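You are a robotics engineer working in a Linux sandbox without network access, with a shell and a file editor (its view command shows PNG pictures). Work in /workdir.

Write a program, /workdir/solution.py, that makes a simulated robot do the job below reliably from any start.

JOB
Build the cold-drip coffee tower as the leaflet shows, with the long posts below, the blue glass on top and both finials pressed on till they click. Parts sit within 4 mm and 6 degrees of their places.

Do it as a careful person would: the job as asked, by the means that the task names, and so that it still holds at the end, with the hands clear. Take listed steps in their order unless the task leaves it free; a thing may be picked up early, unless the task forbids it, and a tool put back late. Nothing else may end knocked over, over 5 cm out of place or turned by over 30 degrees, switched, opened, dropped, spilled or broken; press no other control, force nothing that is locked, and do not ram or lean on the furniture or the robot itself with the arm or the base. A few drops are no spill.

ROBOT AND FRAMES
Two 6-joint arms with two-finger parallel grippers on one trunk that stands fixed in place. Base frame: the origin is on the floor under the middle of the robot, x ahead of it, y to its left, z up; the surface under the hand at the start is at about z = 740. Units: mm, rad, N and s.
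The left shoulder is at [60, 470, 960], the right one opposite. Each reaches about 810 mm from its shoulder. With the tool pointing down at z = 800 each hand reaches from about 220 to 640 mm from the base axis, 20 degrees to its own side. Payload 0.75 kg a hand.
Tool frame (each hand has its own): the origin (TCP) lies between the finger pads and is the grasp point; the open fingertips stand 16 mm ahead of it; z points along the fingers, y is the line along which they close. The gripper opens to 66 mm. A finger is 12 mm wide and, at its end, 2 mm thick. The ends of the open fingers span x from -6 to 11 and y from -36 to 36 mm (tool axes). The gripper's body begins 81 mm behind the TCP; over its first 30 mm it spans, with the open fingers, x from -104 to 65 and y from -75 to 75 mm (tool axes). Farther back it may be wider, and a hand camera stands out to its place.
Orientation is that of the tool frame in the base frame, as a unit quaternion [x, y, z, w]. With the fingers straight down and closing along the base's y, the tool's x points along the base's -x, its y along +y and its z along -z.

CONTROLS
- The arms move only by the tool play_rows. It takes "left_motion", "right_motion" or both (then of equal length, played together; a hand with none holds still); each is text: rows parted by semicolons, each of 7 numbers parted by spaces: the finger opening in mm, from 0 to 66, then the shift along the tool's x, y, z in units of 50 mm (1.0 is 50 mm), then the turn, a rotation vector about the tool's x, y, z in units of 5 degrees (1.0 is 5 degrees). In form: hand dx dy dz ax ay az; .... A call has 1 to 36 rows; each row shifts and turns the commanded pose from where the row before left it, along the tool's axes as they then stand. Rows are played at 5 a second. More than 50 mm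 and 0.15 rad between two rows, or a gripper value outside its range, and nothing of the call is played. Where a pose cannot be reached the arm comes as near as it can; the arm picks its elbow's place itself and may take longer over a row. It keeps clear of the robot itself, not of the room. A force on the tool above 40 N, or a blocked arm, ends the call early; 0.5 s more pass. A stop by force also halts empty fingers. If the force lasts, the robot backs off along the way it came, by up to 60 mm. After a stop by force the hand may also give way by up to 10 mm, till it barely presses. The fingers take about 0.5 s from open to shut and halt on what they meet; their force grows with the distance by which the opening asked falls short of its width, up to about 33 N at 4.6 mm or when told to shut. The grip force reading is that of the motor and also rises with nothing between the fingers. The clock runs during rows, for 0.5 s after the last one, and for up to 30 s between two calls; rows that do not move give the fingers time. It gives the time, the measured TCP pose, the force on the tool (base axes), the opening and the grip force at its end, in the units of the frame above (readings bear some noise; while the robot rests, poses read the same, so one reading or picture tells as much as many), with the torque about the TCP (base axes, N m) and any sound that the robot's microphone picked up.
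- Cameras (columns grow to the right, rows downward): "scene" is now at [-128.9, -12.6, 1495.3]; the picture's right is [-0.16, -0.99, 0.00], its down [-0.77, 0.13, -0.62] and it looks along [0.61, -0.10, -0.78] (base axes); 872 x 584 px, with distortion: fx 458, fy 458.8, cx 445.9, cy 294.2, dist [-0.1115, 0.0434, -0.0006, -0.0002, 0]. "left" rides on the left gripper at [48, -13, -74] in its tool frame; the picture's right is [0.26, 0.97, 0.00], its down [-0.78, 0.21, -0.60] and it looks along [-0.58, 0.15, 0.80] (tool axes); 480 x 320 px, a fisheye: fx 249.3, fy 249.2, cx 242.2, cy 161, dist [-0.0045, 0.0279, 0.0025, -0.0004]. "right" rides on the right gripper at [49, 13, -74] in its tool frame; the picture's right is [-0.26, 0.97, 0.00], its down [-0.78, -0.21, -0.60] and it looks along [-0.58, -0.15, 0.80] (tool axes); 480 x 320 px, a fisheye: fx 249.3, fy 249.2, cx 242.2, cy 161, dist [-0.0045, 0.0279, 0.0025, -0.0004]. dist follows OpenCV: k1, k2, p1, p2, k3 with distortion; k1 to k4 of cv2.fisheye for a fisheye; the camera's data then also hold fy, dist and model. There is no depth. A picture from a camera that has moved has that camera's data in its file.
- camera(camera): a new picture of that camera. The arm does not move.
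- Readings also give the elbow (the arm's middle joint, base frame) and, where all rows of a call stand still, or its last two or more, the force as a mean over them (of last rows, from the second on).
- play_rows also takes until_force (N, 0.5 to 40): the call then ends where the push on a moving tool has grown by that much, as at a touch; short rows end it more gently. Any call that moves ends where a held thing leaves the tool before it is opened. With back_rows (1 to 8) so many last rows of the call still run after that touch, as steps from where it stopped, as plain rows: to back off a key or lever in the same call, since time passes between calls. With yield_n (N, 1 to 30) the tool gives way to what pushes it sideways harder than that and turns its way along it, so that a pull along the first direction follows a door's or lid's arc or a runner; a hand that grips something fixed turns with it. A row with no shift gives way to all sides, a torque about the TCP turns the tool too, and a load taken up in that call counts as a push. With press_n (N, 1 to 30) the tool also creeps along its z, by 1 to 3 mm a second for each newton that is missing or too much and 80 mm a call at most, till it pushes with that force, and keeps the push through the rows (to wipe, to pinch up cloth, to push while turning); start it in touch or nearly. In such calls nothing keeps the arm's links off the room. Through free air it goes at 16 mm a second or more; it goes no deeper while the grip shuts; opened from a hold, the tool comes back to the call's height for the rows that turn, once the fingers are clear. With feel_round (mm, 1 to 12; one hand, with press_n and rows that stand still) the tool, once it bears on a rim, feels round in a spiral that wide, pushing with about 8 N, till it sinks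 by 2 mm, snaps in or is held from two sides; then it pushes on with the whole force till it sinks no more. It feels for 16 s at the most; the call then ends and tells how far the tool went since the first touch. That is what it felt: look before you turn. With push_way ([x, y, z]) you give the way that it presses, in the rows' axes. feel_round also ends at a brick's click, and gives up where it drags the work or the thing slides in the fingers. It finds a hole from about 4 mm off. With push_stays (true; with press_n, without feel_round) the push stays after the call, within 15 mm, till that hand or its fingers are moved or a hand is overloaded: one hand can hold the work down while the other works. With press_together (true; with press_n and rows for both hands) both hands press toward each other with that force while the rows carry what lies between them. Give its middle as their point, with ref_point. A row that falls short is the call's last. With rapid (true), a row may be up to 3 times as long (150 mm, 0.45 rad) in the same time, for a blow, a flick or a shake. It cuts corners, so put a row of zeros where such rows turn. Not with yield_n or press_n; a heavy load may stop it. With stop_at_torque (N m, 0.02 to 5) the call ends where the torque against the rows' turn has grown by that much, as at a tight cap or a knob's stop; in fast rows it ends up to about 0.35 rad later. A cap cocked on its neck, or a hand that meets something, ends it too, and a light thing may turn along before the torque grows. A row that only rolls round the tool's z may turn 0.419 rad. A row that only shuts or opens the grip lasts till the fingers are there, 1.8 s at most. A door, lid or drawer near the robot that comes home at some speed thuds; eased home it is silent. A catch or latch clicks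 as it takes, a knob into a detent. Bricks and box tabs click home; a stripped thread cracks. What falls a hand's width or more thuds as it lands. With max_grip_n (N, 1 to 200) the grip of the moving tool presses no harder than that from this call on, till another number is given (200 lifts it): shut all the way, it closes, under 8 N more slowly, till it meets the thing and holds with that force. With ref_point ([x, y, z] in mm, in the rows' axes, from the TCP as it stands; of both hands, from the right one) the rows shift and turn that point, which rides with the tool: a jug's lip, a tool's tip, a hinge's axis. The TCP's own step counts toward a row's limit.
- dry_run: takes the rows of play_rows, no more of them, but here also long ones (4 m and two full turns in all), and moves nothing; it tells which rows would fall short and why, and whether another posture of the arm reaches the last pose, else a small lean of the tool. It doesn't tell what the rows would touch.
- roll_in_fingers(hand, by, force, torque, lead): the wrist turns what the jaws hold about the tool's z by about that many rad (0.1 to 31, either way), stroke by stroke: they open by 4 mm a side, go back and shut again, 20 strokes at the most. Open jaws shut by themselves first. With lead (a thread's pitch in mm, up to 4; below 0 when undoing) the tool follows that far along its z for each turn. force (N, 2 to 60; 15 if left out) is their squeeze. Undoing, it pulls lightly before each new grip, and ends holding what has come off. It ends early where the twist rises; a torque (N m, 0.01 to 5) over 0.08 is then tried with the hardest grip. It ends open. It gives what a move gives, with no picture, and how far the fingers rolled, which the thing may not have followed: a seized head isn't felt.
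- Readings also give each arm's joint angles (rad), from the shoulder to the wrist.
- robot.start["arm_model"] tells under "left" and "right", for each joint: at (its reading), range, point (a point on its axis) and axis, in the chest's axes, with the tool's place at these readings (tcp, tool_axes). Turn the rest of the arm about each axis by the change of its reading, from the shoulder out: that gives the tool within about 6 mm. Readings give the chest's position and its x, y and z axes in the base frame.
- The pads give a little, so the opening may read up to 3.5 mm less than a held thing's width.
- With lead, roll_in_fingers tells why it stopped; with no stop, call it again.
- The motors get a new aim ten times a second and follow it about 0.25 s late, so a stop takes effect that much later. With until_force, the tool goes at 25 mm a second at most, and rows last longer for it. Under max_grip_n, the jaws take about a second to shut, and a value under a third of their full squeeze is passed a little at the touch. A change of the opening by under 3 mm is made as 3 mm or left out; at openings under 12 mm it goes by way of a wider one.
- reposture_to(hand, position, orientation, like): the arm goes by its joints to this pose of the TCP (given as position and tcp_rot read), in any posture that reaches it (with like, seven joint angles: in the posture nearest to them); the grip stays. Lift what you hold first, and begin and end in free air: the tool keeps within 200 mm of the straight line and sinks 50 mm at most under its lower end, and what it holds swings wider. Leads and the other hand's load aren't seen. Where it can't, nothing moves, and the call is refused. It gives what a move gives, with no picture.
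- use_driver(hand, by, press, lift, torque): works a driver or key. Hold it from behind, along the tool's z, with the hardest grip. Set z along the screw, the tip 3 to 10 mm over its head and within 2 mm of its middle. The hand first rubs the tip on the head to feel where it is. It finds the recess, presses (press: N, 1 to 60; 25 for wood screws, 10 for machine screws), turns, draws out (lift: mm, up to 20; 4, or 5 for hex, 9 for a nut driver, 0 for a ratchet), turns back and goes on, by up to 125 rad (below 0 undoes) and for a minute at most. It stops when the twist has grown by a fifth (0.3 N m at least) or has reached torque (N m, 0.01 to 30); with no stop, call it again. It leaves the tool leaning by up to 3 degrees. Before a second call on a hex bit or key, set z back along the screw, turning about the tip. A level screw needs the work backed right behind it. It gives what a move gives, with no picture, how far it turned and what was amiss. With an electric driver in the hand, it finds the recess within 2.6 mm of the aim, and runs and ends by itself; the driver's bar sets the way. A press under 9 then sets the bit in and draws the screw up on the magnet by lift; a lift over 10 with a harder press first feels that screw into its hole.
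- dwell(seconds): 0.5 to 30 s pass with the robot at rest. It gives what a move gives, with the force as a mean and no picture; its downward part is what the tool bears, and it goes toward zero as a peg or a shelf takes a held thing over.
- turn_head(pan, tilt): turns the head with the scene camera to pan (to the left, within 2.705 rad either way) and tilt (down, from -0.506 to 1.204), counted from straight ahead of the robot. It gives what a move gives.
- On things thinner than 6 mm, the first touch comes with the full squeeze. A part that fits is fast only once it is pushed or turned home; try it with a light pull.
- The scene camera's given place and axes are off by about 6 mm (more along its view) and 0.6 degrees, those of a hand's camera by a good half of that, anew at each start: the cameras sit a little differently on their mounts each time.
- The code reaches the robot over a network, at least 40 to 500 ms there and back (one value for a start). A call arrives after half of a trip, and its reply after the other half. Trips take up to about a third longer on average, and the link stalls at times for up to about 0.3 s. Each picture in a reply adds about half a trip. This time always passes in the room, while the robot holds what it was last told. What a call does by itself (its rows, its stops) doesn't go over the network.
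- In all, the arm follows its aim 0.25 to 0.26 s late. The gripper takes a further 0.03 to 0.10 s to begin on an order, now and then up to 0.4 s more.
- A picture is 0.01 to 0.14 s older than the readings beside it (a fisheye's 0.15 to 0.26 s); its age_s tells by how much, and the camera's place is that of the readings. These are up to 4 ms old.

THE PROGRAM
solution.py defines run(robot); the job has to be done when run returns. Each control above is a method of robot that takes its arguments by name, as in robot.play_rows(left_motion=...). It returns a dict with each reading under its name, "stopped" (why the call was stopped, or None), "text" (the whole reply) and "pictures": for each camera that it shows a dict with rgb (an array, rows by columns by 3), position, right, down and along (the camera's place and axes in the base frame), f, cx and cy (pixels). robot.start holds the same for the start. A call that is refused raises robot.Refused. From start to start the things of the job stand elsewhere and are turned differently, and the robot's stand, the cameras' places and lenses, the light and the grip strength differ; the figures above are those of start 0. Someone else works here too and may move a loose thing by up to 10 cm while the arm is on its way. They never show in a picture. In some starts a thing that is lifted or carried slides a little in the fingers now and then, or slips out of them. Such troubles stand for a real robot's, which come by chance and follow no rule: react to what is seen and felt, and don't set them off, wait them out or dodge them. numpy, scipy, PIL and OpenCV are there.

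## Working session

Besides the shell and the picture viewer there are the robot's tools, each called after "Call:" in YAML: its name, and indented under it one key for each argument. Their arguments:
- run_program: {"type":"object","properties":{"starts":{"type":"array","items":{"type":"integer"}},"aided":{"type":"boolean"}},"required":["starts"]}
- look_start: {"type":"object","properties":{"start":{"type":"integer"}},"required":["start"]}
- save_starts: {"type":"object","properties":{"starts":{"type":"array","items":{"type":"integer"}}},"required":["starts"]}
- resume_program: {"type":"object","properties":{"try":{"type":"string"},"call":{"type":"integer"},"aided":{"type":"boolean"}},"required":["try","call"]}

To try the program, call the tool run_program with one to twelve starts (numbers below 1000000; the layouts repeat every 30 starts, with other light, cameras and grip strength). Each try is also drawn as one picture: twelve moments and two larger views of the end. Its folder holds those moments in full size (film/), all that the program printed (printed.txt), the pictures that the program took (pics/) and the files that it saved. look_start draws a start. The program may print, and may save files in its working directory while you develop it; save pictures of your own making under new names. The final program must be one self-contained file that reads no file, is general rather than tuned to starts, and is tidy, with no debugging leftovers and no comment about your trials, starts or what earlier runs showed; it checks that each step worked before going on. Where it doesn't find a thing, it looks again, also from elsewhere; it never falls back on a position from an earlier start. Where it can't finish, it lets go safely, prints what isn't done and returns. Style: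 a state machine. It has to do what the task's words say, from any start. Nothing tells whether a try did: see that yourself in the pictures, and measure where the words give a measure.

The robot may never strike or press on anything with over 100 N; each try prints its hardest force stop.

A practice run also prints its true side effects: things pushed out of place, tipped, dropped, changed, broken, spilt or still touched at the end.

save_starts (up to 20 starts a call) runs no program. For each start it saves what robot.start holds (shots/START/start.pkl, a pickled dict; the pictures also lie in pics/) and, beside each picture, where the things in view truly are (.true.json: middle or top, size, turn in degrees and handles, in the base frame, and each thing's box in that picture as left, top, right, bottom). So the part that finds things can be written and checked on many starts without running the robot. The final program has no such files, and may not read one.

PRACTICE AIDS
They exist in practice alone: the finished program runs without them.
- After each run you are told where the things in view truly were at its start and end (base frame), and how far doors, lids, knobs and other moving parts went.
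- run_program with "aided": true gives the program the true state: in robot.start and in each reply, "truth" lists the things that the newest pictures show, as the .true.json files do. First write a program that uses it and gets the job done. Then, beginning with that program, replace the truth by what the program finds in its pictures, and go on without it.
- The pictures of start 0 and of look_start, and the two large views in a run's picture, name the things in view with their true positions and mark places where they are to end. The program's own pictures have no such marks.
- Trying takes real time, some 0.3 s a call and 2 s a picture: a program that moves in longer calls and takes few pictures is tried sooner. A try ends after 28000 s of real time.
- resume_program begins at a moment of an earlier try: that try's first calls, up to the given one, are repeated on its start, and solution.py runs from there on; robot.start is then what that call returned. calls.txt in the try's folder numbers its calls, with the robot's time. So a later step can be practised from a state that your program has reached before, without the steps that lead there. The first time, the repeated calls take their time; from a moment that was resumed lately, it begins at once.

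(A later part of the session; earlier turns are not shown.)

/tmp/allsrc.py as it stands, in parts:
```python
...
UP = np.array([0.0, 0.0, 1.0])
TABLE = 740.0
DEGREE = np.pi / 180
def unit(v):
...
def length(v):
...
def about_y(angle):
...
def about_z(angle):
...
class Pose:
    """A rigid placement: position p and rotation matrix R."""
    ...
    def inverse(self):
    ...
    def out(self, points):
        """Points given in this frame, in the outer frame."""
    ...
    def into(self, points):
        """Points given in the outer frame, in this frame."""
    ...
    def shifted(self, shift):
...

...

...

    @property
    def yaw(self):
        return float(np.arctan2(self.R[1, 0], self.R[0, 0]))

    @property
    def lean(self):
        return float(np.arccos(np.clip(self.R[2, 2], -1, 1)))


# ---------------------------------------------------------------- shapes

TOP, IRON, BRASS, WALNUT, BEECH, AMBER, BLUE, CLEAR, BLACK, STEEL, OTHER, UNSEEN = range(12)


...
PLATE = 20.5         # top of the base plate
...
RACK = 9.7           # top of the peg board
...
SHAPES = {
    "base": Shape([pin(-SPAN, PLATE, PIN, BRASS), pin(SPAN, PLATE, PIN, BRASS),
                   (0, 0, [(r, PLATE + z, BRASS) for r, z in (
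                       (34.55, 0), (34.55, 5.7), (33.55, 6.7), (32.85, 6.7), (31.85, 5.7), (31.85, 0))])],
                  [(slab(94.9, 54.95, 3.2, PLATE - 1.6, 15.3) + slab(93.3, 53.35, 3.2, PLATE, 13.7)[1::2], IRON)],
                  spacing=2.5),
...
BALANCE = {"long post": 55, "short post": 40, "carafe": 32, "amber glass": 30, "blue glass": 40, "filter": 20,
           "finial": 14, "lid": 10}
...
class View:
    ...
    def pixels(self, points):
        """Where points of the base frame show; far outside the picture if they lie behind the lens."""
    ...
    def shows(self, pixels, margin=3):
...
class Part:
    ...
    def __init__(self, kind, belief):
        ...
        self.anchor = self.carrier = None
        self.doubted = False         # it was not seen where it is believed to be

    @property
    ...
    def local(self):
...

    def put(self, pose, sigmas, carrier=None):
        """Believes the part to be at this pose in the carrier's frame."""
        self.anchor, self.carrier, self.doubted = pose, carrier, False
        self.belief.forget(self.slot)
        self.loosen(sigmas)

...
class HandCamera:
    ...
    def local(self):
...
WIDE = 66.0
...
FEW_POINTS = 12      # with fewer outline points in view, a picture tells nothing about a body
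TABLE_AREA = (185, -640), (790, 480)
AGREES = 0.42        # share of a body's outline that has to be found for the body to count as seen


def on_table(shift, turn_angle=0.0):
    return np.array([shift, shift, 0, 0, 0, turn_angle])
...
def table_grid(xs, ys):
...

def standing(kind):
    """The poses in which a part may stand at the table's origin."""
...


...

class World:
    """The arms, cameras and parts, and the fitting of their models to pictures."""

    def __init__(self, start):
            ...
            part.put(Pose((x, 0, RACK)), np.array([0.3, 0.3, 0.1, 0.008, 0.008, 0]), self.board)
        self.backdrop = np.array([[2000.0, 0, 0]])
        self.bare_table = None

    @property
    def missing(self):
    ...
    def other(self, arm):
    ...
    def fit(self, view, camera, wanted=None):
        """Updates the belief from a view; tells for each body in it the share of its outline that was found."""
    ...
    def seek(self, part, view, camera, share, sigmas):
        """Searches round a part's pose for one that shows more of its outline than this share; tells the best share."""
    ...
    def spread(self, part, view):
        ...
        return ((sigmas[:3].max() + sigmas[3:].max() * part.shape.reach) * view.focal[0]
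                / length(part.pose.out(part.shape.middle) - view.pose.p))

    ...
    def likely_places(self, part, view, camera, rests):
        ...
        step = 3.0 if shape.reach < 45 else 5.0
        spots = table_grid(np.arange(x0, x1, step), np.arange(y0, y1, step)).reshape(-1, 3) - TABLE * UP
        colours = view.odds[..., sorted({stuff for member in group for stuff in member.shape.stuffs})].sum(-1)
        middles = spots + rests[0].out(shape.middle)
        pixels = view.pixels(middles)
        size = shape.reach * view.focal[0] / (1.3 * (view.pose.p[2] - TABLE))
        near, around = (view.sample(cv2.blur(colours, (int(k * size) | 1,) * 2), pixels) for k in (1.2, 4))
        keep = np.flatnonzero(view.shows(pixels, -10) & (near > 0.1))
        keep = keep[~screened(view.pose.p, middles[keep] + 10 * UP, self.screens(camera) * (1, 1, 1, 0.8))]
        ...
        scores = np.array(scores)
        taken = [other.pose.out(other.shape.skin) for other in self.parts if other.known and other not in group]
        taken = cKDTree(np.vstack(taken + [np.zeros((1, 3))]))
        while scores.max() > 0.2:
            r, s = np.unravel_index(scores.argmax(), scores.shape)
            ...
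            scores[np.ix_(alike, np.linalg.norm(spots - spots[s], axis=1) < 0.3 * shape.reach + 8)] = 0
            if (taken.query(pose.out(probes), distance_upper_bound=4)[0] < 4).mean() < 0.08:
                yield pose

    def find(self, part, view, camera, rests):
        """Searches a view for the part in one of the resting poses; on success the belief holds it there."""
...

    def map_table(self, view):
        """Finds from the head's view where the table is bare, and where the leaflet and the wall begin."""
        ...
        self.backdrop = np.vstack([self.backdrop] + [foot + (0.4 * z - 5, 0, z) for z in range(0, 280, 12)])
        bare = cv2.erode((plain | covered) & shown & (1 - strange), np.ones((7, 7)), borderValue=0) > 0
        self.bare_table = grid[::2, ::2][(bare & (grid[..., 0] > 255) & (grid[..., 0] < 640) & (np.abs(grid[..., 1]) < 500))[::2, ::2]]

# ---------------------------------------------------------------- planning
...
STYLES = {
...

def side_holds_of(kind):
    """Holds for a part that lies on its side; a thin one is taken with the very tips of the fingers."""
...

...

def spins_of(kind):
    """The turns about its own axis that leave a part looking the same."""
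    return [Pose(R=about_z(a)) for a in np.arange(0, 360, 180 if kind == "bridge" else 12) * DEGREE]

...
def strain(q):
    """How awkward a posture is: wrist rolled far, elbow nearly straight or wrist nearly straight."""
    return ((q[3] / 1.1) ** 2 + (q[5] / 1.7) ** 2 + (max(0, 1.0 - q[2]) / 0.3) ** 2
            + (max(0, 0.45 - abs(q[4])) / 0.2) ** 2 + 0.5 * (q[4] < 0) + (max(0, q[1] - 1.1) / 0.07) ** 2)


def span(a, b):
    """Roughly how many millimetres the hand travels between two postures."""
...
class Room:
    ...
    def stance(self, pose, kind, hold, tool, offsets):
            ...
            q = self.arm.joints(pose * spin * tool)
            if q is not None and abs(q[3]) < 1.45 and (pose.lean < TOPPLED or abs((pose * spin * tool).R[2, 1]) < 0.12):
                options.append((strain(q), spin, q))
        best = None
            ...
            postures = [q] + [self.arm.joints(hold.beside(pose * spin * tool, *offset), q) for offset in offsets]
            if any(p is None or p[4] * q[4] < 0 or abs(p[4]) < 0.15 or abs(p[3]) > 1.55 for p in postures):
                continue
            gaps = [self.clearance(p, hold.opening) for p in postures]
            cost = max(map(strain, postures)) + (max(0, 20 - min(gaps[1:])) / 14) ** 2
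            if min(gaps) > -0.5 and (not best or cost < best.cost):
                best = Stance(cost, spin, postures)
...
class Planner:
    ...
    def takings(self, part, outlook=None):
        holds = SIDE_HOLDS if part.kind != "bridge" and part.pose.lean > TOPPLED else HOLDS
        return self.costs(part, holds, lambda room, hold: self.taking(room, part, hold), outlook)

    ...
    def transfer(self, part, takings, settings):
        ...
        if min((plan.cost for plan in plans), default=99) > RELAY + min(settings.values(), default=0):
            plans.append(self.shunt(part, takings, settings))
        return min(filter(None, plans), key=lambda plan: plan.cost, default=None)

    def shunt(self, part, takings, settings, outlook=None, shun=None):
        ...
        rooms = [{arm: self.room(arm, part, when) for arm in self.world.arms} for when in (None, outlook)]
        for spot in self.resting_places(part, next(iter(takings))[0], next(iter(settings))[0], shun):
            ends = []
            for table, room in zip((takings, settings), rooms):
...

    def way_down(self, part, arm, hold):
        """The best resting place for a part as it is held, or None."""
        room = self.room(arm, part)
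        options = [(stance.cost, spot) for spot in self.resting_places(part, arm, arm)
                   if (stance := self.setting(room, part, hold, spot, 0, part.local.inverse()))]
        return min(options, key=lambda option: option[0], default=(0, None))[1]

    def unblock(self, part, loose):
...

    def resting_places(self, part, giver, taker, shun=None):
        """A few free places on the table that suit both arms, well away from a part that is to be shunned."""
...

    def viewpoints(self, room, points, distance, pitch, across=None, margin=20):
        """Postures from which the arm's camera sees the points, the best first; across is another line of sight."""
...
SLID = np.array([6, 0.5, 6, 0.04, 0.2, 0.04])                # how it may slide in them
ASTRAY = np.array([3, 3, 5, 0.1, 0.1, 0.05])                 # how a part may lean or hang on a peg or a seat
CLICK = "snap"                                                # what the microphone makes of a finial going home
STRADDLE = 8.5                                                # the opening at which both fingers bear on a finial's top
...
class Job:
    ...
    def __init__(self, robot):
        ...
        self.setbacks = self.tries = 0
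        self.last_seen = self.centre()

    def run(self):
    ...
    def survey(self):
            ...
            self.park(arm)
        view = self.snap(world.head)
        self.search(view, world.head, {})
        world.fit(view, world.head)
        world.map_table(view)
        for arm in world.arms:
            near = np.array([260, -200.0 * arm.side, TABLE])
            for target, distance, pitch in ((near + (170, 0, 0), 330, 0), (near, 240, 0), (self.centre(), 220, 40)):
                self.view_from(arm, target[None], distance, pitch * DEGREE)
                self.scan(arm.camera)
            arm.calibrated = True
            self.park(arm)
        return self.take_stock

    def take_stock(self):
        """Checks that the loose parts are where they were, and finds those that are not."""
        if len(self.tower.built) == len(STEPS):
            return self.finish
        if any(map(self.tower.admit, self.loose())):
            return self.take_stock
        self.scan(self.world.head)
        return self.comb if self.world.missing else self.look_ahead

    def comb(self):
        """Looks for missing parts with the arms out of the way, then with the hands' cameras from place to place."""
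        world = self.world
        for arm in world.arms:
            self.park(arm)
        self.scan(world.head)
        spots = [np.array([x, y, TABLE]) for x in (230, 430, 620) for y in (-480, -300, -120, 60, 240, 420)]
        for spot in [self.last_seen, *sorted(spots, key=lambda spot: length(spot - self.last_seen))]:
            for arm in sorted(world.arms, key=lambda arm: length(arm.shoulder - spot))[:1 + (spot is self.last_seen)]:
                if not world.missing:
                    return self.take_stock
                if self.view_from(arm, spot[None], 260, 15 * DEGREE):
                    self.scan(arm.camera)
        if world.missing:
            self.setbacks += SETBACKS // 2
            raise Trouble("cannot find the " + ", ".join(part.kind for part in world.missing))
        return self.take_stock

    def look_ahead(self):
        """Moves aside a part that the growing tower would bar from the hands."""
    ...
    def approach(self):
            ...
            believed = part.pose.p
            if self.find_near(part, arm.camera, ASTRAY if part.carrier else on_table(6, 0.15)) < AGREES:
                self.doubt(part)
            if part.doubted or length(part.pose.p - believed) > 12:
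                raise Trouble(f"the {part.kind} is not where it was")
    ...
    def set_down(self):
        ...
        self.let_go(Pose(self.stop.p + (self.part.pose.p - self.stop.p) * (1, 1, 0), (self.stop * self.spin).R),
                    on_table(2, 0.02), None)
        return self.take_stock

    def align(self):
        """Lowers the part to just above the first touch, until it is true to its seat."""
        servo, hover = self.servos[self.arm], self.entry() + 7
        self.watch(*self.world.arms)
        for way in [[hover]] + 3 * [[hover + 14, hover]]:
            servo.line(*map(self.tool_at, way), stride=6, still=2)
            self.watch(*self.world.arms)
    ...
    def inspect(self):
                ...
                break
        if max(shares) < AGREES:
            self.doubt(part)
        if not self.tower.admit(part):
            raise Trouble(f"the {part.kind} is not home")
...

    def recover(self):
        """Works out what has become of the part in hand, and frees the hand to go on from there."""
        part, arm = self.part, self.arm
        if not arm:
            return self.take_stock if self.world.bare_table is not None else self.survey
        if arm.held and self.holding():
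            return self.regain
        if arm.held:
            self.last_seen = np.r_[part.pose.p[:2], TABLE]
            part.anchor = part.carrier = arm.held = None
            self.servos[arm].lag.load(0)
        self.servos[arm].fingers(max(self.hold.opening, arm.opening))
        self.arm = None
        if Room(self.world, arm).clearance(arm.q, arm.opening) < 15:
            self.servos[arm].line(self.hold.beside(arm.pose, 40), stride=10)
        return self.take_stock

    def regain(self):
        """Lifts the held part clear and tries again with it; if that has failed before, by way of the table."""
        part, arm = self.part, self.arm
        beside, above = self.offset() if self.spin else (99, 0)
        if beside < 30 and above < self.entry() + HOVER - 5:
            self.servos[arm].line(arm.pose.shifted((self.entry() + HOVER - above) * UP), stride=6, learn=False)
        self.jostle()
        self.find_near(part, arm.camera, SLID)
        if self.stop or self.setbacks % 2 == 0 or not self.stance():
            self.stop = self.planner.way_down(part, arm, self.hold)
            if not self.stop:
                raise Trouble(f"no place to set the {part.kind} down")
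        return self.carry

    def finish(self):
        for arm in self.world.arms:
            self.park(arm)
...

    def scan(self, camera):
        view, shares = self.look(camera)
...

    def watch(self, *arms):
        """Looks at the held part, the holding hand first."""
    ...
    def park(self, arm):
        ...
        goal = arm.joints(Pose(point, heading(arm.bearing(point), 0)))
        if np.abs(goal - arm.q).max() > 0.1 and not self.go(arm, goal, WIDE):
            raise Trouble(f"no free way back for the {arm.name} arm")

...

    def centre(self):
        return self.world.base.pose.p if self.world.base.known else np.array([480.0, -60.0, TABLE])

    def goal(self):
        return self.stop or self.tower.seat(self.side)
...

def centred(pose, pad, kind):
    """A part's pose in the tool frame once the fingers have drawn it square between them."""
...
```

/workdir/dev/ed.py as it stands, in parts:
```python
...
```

```bash
cd /workdir; cp -r src /tmp/src_036; cd dev; python3 - <<'E'
from ed import *
# ---- world
between(W,'def standing(kind):','class World:','''def tilted(kind, lean, count, sweep=2 * np.pi):
    """Poses in which a part with this lean rests on the table's origin, at so many bearings."""
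    shape, axes = SHAPES[kind], about_y(lean)
    height = TABLE - (shape.points @ axes[2]).min() * (lean > 0)
    rest = Pose(height * UP - (axes @ shape.middle) * (1, 1, 0), axes)
    return [Pose(R=about_z(sweep * k / count)) * rest for k in range(count)]


def standing(kind):
    """The poses in which a part may stand."""
    return tilted(kind, 0, *{"base": (18, np.pi), "bridge": (24, np.pi), "board": (48, 2 * np.pi)}.get(kind, (1,)))


def leans_of(kind):
    """The leans at which a round part may lie, or stand on its head."""
    if kind not in BALANCE:
        return []
    _, _, radii, heights = SHAPES[kind].bands.T[:4]
    hull = ConvexHull(np.c_[np.r_[radii, -radii, 0], np.r_[heights, heights, SHAPES[kind].high[2]]])
    leans = []
    for (x, z, _), ends in zip(hull.equations, hull.points[hull.simplices]):
        along = (ends - (0, BALANCE[kind])) @ (z, -x)
        if x > -0.01 and z > -0.9 and along.min() < 0 < along.max() and np.ptp(along) > 12:
            leans.append(np.arctan2(abs(x), -z))
    return leans


''')
sub(W,'TABLE_AREA = (185, -640), (790, 480)','TABLE_AREA = (185, -660), (790, 540)')
sub(W,'''AGREES = 0.42        # share of a body's outline that has to be found for the body to count as seen
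''','''AGREES = 0.42        # share of a body's outline that has to be found for the body to count as seen
SURE = 0.62          # and the share from which no better pose is looked for
ASTRAY = np.array([3, 3, 5, 0.1, 0.1, 0.05])      # how a part may lean or hang on whatever it has met
''')
sub(W,'''        self.backdrop = np.array([[2000.0, 0, 0]])
        self.bare_table = None
''','''        self.backdrop = np.array([[2000.0, 0, 0]])        # points on the leaflet and the wall
        self.beyond = cKDTree(self.backdrop)              # spots of the table's plane that are no table
        self.bare_table = None
''')
sub(W,'''        spots = table_grid(np.arange(x0, x1, step), np.arange(y0, y1, step)).reshape(-1, 3) - TABLE * UP
''','''        spots = table_grid(np.arange(x0, x1, step), np.arange(y0, y1, step)).reshape(-1, 3)
        spots = spots[np.isinf(self.beyond.query(spots, distance_upper_bound=4)[0])] - TABLE * UP
        plates = {plate: top for plate, top in ((self.base, PLATE), (self.board, RACK)) if part.kind in BALANCE}
        for plate, top in plates.items():
            if plate.known:
                spots[(np.abs(plate.pose.into(spots)) < plate.shape.high)[:, :2].all(1), 2] = top
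''')
sub(W,'''        taken = [other.pose.out(other.shape.skin) for other in self.parts if other.known and other not in group]
''','''        taken = [other.pose.out(other.shape.skin) for other in self.parts
                 if other.known and other not in group and other not in plates]
''')
sub(W,'[0] < 4).mean() < 0.08:','[0] < 4).mean() < 0.12:')
between(W,'    def find(self, part, view, camera, rests):','    def map_table','''    def find(self, part, view, camera, share, fallen):
        """Searches all of a view for a pose that suits a part clearly better than the believed one, of this share.

        Tells the share of the pose that is then believed. Lying poses are tried only if the part may have fallen.
        """
        belief, group, close = self.belief, self.group(part), camera is not self.head
        before = best = belief.mean, belief.cov, part.anchor, part.carrier
        record = max(share + 0.08, 0.6)
        for lean in [0] + leans_of(part.kind) * fallen:
            rests = tilted(part.kind, lean, 30 if lean < 3 else 1) if lean else standing(part.kind)
            for pose in islice(self.likely_places(part, view, camera, rests), 6 * (record < 0.92)):
                belief.mean, belief.cov = before[0].copy(), before[1].copy()
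                part.put(pose, on_table(5, 0.12 * (len(rests) > 1)) + 0.4 * ASTRAY * (lean > 0))
                shares = self.fit(view, camera, group)
                found, handicap = np.mean(list(shares.values())) if part in shares else 0, 0.04 * (lean > 0)
                if close and fallen and part.kind in STYLES and 0.35 < found < 0.75:
                    found, handicap = self.seek(part, view, camera, found, 1.5 * ASTRAY), 0.08
                if found - handicap > record:
                    share, record, best = found, found - handicap, (belief.mean, belief.cov, part.anchor, None)
                if found > 0.85:
                    break
            belief.mean, belief.cov, part.anchor, part.carrier = before
            view.pose = camera.pose
        belief.mean, belief.cov, part.anchor, part.carrier = best
        view.pose = camera.pose
        return share

''')
sub(W,'''        bare = cv2.erode(''','''        self.beyond = cKDTree(np.vstack([self.backdrop, grid[(strange > 0) & (grid[..., 0] > 480)]]))
        bare = cv2.erode(''')
sub(W,'''        self.bare_table = grid[::2, ::2][(bare & (grid[..., 0] > 255) & (grid[..., 0] < 640) & (np.abs(grid[..., 1]) < 500))[::2, ::2]]
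''','''        bare &= (grid[..., 0] > 255) & (grid[..., 0] < 640) & (np.abs(grid[..., 1]) < 500)
        self.bare_table = grid[::2, ::2][bare[::2, ::2]]
''')
sub(B,'''        self.doubted = False         # it was not seen where it is believed to be
''','''        self.doubted = False         # a hand's camera has yet to see it where it is believed to be
        self.trace = np.array([430.0, -60.0, TABLE])        # where it was last surely seen
''')
sub(B,'''        self.anchor, self.carrier, self.doubted = pose, carrier, False
''','''        self.anchor, self.carrier = pose, carrier
''')
sub(B,'''    def put(self, pose, sigmas, carrier=None):''','''    @property
    def middle(self):
        return self.pose.out(self.shape.middle)

    def doubt(self):
        if not self.doubted:
            self.doubted, self.trace = True, np.r_[self.middle[:2], TABLE]

    def forget(self):
        self.doubt()
        self.anchor = self.carrier = None

    def put(self, pose, sigmas, carrier=None):''')
sub(W,'length(part.pose.out(part.shape.middle) - view.pose.p))','length(part.middle - view.pose.p))')
# ---- plan
between(P,'def side_holds_of(kind):','def spins_of','''def fallen_holds_of(kind):
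    """Holds for a part that lies on its side or on its head; a thin one is taken with the very tips of the fingers."""
    style = STYLES[kind]
    height, width = (9.7, 59) if kind == "lid" else (style.height, style.width)
    return [Hold(style, (0, 0, height if pitch < 100 else min(height, SHAPES[kind].middle[2])), 0, pitch * DEGREE,
                 width, shy=max(0, 12.5 - width / 2)) for pitch in np.r_[40:100:5, 100:150:10]]


HOLDS = {kind: holds_of(kind) for kind in STYLES}
FALLEN_HOLDS = {kind: fallen_holds_of(kind) for kind in STYLES if kind in BALANCE}


''')
sub(P,'180 if kind == "bridge" else 12) * DEGREE]','180 if kind == "bridge" else 6) * DEGREE]')
sub(P,'''    """How awkward a posture is: wrist rolled far, elbow nearly straight or wrist nearly straight."""
    return ((q[3] / 1.1) ** 2 + (q[5] / 1.7) ** 2 + (max(0, 1.0 - q[2]) / 0.3) ** 2
            + (max(0, 0.45 - abs(q[4])) / 0.2) ** 2 + 0.5 * (q[4] < 0) + (max(0, q[1] - 1.1) / 0.07) ** 2)
''','''    """How awkward a posture is: wrist rolled far or nearly straight, elbow nearly straight or folded, shoulder low."""
    excess = np.maximum(0, [(1.0 - q[2]) / 0.3, (q[2] - 2.7) / 0.15, (q[1] - 1.1) / 0.07,
                            (0.45 - abs(q[4])) / 0.2, (0.25 - abs(q[4])) / 0.05])
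    return (q[3] / 1.1) ** 2 + (q[5] / 1.7) ** 2 + 0.5 * (q[4] < 0) + excess @ excess
''')
sub(P,'''            if q is not None and abs(q[3]) < 1.45 and (pose.lean < TOPPLED or abs((pose * spin * tool).R[2, 1]) < 0.12):
''','''            if q is not None and (pose.lean < TOPPLED or abs((pose * spin * tool).R[2, 1]) < 0.1):
''')
sub(P,'''abs(p[4]) < 0.15 or abs(p[3]) > 1.55 for p in postures):''','''abs(p[4]) < 0.08 for p in postures):''')
sub(P,'''(max(0, 20 - min(gaps[1:])) / 14) ** 2
            if min(gaps) > -0.5 and''','''(max(0, 20 - min(gaps[1:])) / 14) ** 2 + 4 * max(0, -min(gaps))
            if min(gaps) > -4 and''')
sub(P,'''        holds = SIDE_HOLDS if part.kind != "bridge" and part.pose.lean > TOPPLED else HOLDS
''','''        holds = FALLEN_HOLDS if part.kind in BALANCE and part.pose.lean > TOPPLED else HOLDS
''')
sub(P,'''            plans.append(self.shunt(part, takings, settings))
''','''            plans.append(self.shunt(part, takings, settings) or self.turn_over(part, takings))
''')
sub(P,'''        for spot in self.resting_places(part, next(iter(takings))[0], next(iter(settings))[0], shun):
''','''        for spot in self.resting_places(part, [next(iter(table))[0] for table in (takings, settings)], shun=shun):
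''')
sub(P,'''    def way_down(self, part, arm, hold):
        """The best resting place for a part as it is held, or None."""
        room = self.room(arm, part)
        options = [(stance.cost, spot) for spot in self.resting_places(part, arm, arm)
                   if (stance := self.setting(room, part, hold, spot, 0, part.local.inverse()))]
        return min(options, key=lambda option: option[0], default=(0, None))[1]
''','''    def turn_over(self, part, takings):
        """The best way to lay a fallen part down anew, more upright or with its top towards the arm, or None."""
        plans = []
        for arm in self.world.arms * (part.pose.lean > TOPPLED):
            room, holds = self.room(arm, part), [hold for taker, hold in takings if taker is arm]
            for spot, hold in product(self.lying_places(part, arm) if holds else [], holds):
                if spot.lean < part.pose.lean + 0.2 and (stance := self.setting(room, part, hold, spot, 0)):
                    cost = takings[arm, hold] + stance.cost + unhandiness(spot, arm)
                    plans.append(Plan(2 * RELAY + cost, part, arm, hold, spot))
        return min(plans, key=lambda plan: plan.cost, default=None)

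    def way_down(self, part, arm, hold):
        """The best resting place for a part as it is held, or None."""
        room = self.room(arm, part)
        options = [(stance.cost + unhandiness(spot, arm), spot)
                   for spot in self.resting_places(part, [arm]) + self.lying_places(part, arm)
                   if (stance := self.setting(room, part, hold, spot, 0, part.local.inverse()))]
        return min(options, key=lambda option: option[0], default=(0, None))[1]
''')
between(P,'    def resting_places(','    def viewpoints','''    def lying_places(self, part, arm):
        """Free places for a part on its side; the lid is let go aslant, and drops onto its plug."""
        leans = [lean for lean in leans_of(part.kind) if lean < 3] + [TOPPLED + 0.02] * (part.kind == "lid")
        return self.resting_places(part, [arm], [rest for lean in leans for rest in tilted(part.kind, lean, 12)])

    def resting_places(self, part, arms, rests=None, shun=None):
        """A few free places on the table that suit the arms, well away from a part that is to be shunned."""
        world, spots = self.world, self.world.bare_table
        others = cKDTree(np.vstack([world.backdrop] + [other.pose.out(other.shape.skin) for other in world.parts
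                                                       if other.known and other is not part])[:, :2])
        table, places = cKDTree(spots), []
        rests = standing(part.kind)[::6] if rests is None else rests
        for rest in rests:
            points = spots[:, None] + rest.out(part.shape.skin[:: 1 + len(part.shape.skin) // 40]) * (1, 1, 0)
            gaps = others.query(points[..., :2])[0].min(1)
            costs = (np.maximum(0, 85 - gaps) / 25) ** 2 + 99 * ((gaps < 28) | (table.query(points)[0].max(1) > 25))
            if shun:
                costs += 99 * (np.linalg.norm(spots - shun.pose.p, axis=1) < 200)
            costs += 2 * np.mean([((np.linalg.norm((spots - arm.shoulder)[:, :2], axis=1) - 500) / 120) ** 2
                                  for arm in arms], 0)
            for _ in range(5 if len(rests) == 1 else 2):
                best = costs.argmin()
                if costs[best] < 99:
                    places.append(rest.shifted(spots[best] - TABLE * UP))
                costs[np.linalg.norm(spots - spots[best], axis=1) < 60] = 99
        return places

''')
sub(P,'''def span(a, b):''','''def unhandiness(pose, arm):
    """What it counts for that a part is left leaning, and with its top pointing away from the arm."""
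    return 20 * pose.lean - 6 * pose.R[:2, 2] @ unit((arm.shoulder - pose.p)[:2])


def span(a, b):''')
# ---- job
sub(J,'''ASTRAY = np.array([3, 3, 5, 0.1, 0.1, 0.05])                 # how a part may lean or hang on a peg or a seat
''','')
sub(J,'''        self.last_seen = self.centre()
''','''        self.searched = []           # the parts that were looked for, each with the spot
''')
between(J,'        view = self.snap(world.head)\n        self.search','    def look_ahead','''        view = self.snap(world.head)
        for part in world.missing:
            world.find(part, view, world.head, 0, fallen=False)
        world.fit(view, world.head)
        world.map_table(view)
        for part in world.parts:
            if part.known and not part.carrier and world.beyond.query(part.pose.p)[0] < 10:
                part.forget()
        for arm in world.arms:
            self.calibrate(arm)
            self.park(arm)
        return self.take_stock

    def take_stock(self):
        """Checks that the loose parts are where they were."""
        if len(self.tower.built) == len(STEPS):
            return self.finish
        if any(map(self.tower.admit, self.loose())):
            return self.take_stock
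        self.scan(self.world.head)
        if self.world.missing:
            return self.comb
        self.searched = []
        return self.regain if self.arm and self.arm.held else self.look_ahead

    def comb(self):
        """Looks for a missing part with a hand's camera, at the likeliest spot that has not been searched yet."""
        world, part = self.world, self.world.missing[0]
        grid = table_grid((240, 430, 620), np.arange(-500, 500, 180)).reshape(-1, 3)
        spots = ([part.middle] if part.known else []) + [part.trace, *sorted(grid, key=lambda spot: length(spot - part.trace))]
        done = [spot for other, spot in self.searched if other is part]
        spot = next((spot for spot in spots if all(length(spot - other) > 45 for other in done)), None)
        if spot is None or len(done) > len(spots) + 4:
            self.searched, self.setbacks = [], self.setbacks + SETBACKS // 2
            raise Trouble(f"cannot find the {part.kind}")
        self.searched.append((part, spot))
        for arm in sorted(world.arms, key=lambda arm: length(arm.shoulder - spot)):
            if not arm.held and self.view_from(arm, spot[None], 200 if part.known else 250, self.setbacks % 3 * 0.3):
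                self.scan(arm.camera)
                if part not in world.missing or len(done) > 1:
                    break
        if part in world.missing and len(done) == 1:
            for arm in world.arms:
                self.park(arm)
        return self.take_stock

''')
sub(J,'''            if self.find_near(part, arm.camera, ASTRAY if part.carrier else on_table(6, 0.15)) < AGREES:
                self.doubt(part)
            if part.doubted or''','''            if self.find_near(part, arm.camera, leeway(part)) < AGREES:
                part.doubt()
            if part.doubted or''')
sub(J,'''            self.doubt(part)
            raise Trouble(f"the fingers missed''','''            part.doubt()
            raise Trouble(f"the fingers missed''')
sub(J,'''        if max(shares) < AGREES:
            self.doubt(part)
''','''        if max(shares) < AGREES:
            part.doubt()
''')
sub(J,'''                    on_table(2, 0.02), None)
        return self.take_stock
''','''                    on_table(2, 0.02), None)
        if self.stop.lean > TOPPLED:
            self.part.doubt()
        return self.take_stock
''')
sub(J,'''        self.watch(*self.world.arms)
        for way in''','''        self.watch(*self.world.arms)
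        self.check_base()
        for way in''')
between(J,'    def recover(self):','    def finish(self):','''    def recover(self):
        """Works out what has become of the part in hand, and brings the hand clear to go on from there."""
        part, arm = self.part, self.arm
        if not arm:
            return self.take_stock if all(arm.calibrated for arm in self.world.arms) else self.survey
        servo = self.servos[arm]
        if arm.held and self.holding():
            beside, above = self.offset() if self.spin else (99, 0)
            if beside < 30 and above < self.entry() + HOVER - 5:
                servo.line(arm.pose.shifted((self.entry() + HOVER - above) * UP), stride=6, learn=False)
            self.jostle()
            self.find_near(part, arm.camera, SLID)
            return self.take_stock
        if arm.held:
            part.forget()
            arm.held = None
            servo.lag.load(0)
        servo.fingers(max(self.hold.opening, arm.opening))
        self.arm = None
        if part.doubted or Room(self.world, arm).clearance(arm.q, arm.opening) < 15:
            servo.line(self.hold.beside(arm.pose, 40), stride=10)
            self.scan(arm.camera)
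        return self.take_stock

    def regain(self):
        """Tries again with the part that is still held; if that has failed before, by way of the table."""
        if self.stop or self.setbacks % 2 == 0 or not self.stance():
            self.stop = self.planner.way_down(self.part, self.arm, self.hold)
            if not self.stop:
                raise Trouble(f"no place to set the {self.part.kind} down")
        return self.carry

''')
between(J,'    def scan(self, camera):','    def watch(self','''    def calibrate(self, arm):
        """Lets a hand's camera see the parts from several places, which tells where the arm's joints truly stand."""
        near, agreed = np.array([260, -200.0 * arm.side, TABLE]), 0
        centre = self.world.base.pose.p if self.world.base.known else self.world.base.trace
        for target, distance, pitch in 2 * ((near + (170, 0, 0), 330, 0), (near, 240, 0), (centre, 220, 40)):
            if agreed < 3 and self.view_from(arm, target[None], distance, pitch * DEGREE):
                shares = [share for body, share in self.look(arm.camera)[1].items() if body.slot]
                agreed += np.median(shares or [0]) > SURE
        if agreed < 2:
            raise Trouble(f"the {arm.name} hand's camera does not see the parts where the head's does")
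        arm.calibrated = True

    def scan(self, camera):
        """Searches a picture for the loose parts that are missing, or that it does not show well where they should be."""
        world = self.world
        view, shares = self.look(camera)
        for part in self.loose():
            if part.carrier not in world.arms and (part in world.missing or shares.get(part, 1) < SURE):
                before = shares.get(part, 0)
                share = self.search(part, view, camera, before)
                if part.known and camera is not world.head and share > SURE and clear_in(view, part):
                    part.doubted = False
                elif part in shares and before < 0.25 and share == before and camera is not world.head:
                    part.forget()
                if share > before and len(world.group(part)) > 1:
                    shares.update(world.fit(view, camera, world.group(part)))

    def search(self, part, view, camera, share):
        """Searches a view for a part: round its believed pose, in its seat and all over; tells the best share."""
        world, tower = self.world, self.tower
        if part.known and 0 < share < SURE:
            share = world.seek(part, view, camera, share, leeway(part))
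        if part.known and not part.doubted:
            if share > SURE:
                return share
            before = part.middle
            found = world.find(part, view, camera, share, fallen=False)
            if found > share or share < 0.25:
                part.doubted, part.trace = True, np.r_[before[:2], TABLE]
            return found
        if not part.known and part.kind == tower.kind and world.base.known:
            for side in tower.open_sides():
                part.put(tower.place(side), SEATED, world.base)
                if (found := world.seek(part, view, camera, 0, ASTRAY)) > SURE:
                    return found
            part.anchor = part.carrier = None
        if part.carrier and share > SURE:
            return share
        return world.find(part, view, camera, share, fallen=True)

    def find_near(self, part, camera, sigmas):
        """Looks at a part, and if it does not show well, round about it; tells the share of its outline found."""
        view, self.shares[camera] = self.look(camera)
        share = self.shares[camera].get(part, 0)
        if part in self.shares[camera] and share < SURE:
            return self.world.seek(part, view, camera, share, sigmas)
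        return share

    def check_base(self):
        """Makes sure that the hands' last pictures showed the base where it is believed to be."""
        base = self.world.base
        if not self.tower.built and max(shares.get(base, 0) for shares in self.shares.values()) < SURE:
            base.doubt()
            raise Trouble("the base is not where it was")

''')
sub(J,'''        self.searched = []           # the parts''','''        self.shares = {}             # what each camera's last close look has found
        self.searched = []           # the parts''')
sub(J,'''    def centre(self):
        return self.world.base.pose.p if self.world.base.known else np.array([480.0, -60.0, TABLE])

''','')
sub(J,'''and not self.go(arm, goal, WIDE):
            raise Trouble(f"no free way back''','''and not self.go(arm, goal, 0 if arm.held else WIDE):
            raise Trouble(f"no free way back''')
sub(J,'''def centred(pose, pad, kind):''','''def leeway(part):
    """By how much a part may be off from where it is believed to rest."""
    return on_table(6, 0.15) + ASTRAY * (part.carrier is not None or part.pose.lean > 0.03)


def clear_in(view, part):
    """Whether a view shows a part from near enough to be sure of it."""
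    return view.shows(view.pixels(part.middle), 20) and length(part.middle - view.pose.p) < 300 + 2 * part.shape.reach


def centred(pose, pad, kind):''')
E
cd ..; python3 - <<'E'
import sys;sys.path.insert(0,'dev')
from lib import *
for k in BALANCE: print(k,np.degrees(leans_of(k)).round(1))
E
```

```text
long post [90.]
short post [90.1]
carafe [ 89.3 180. ]
amber glass [ 90.  180.   70.7]
blue glass [ 90. 180.]
filter [99.4]
finial [ 87.2 180. ]
lid [180.  139.8]
```

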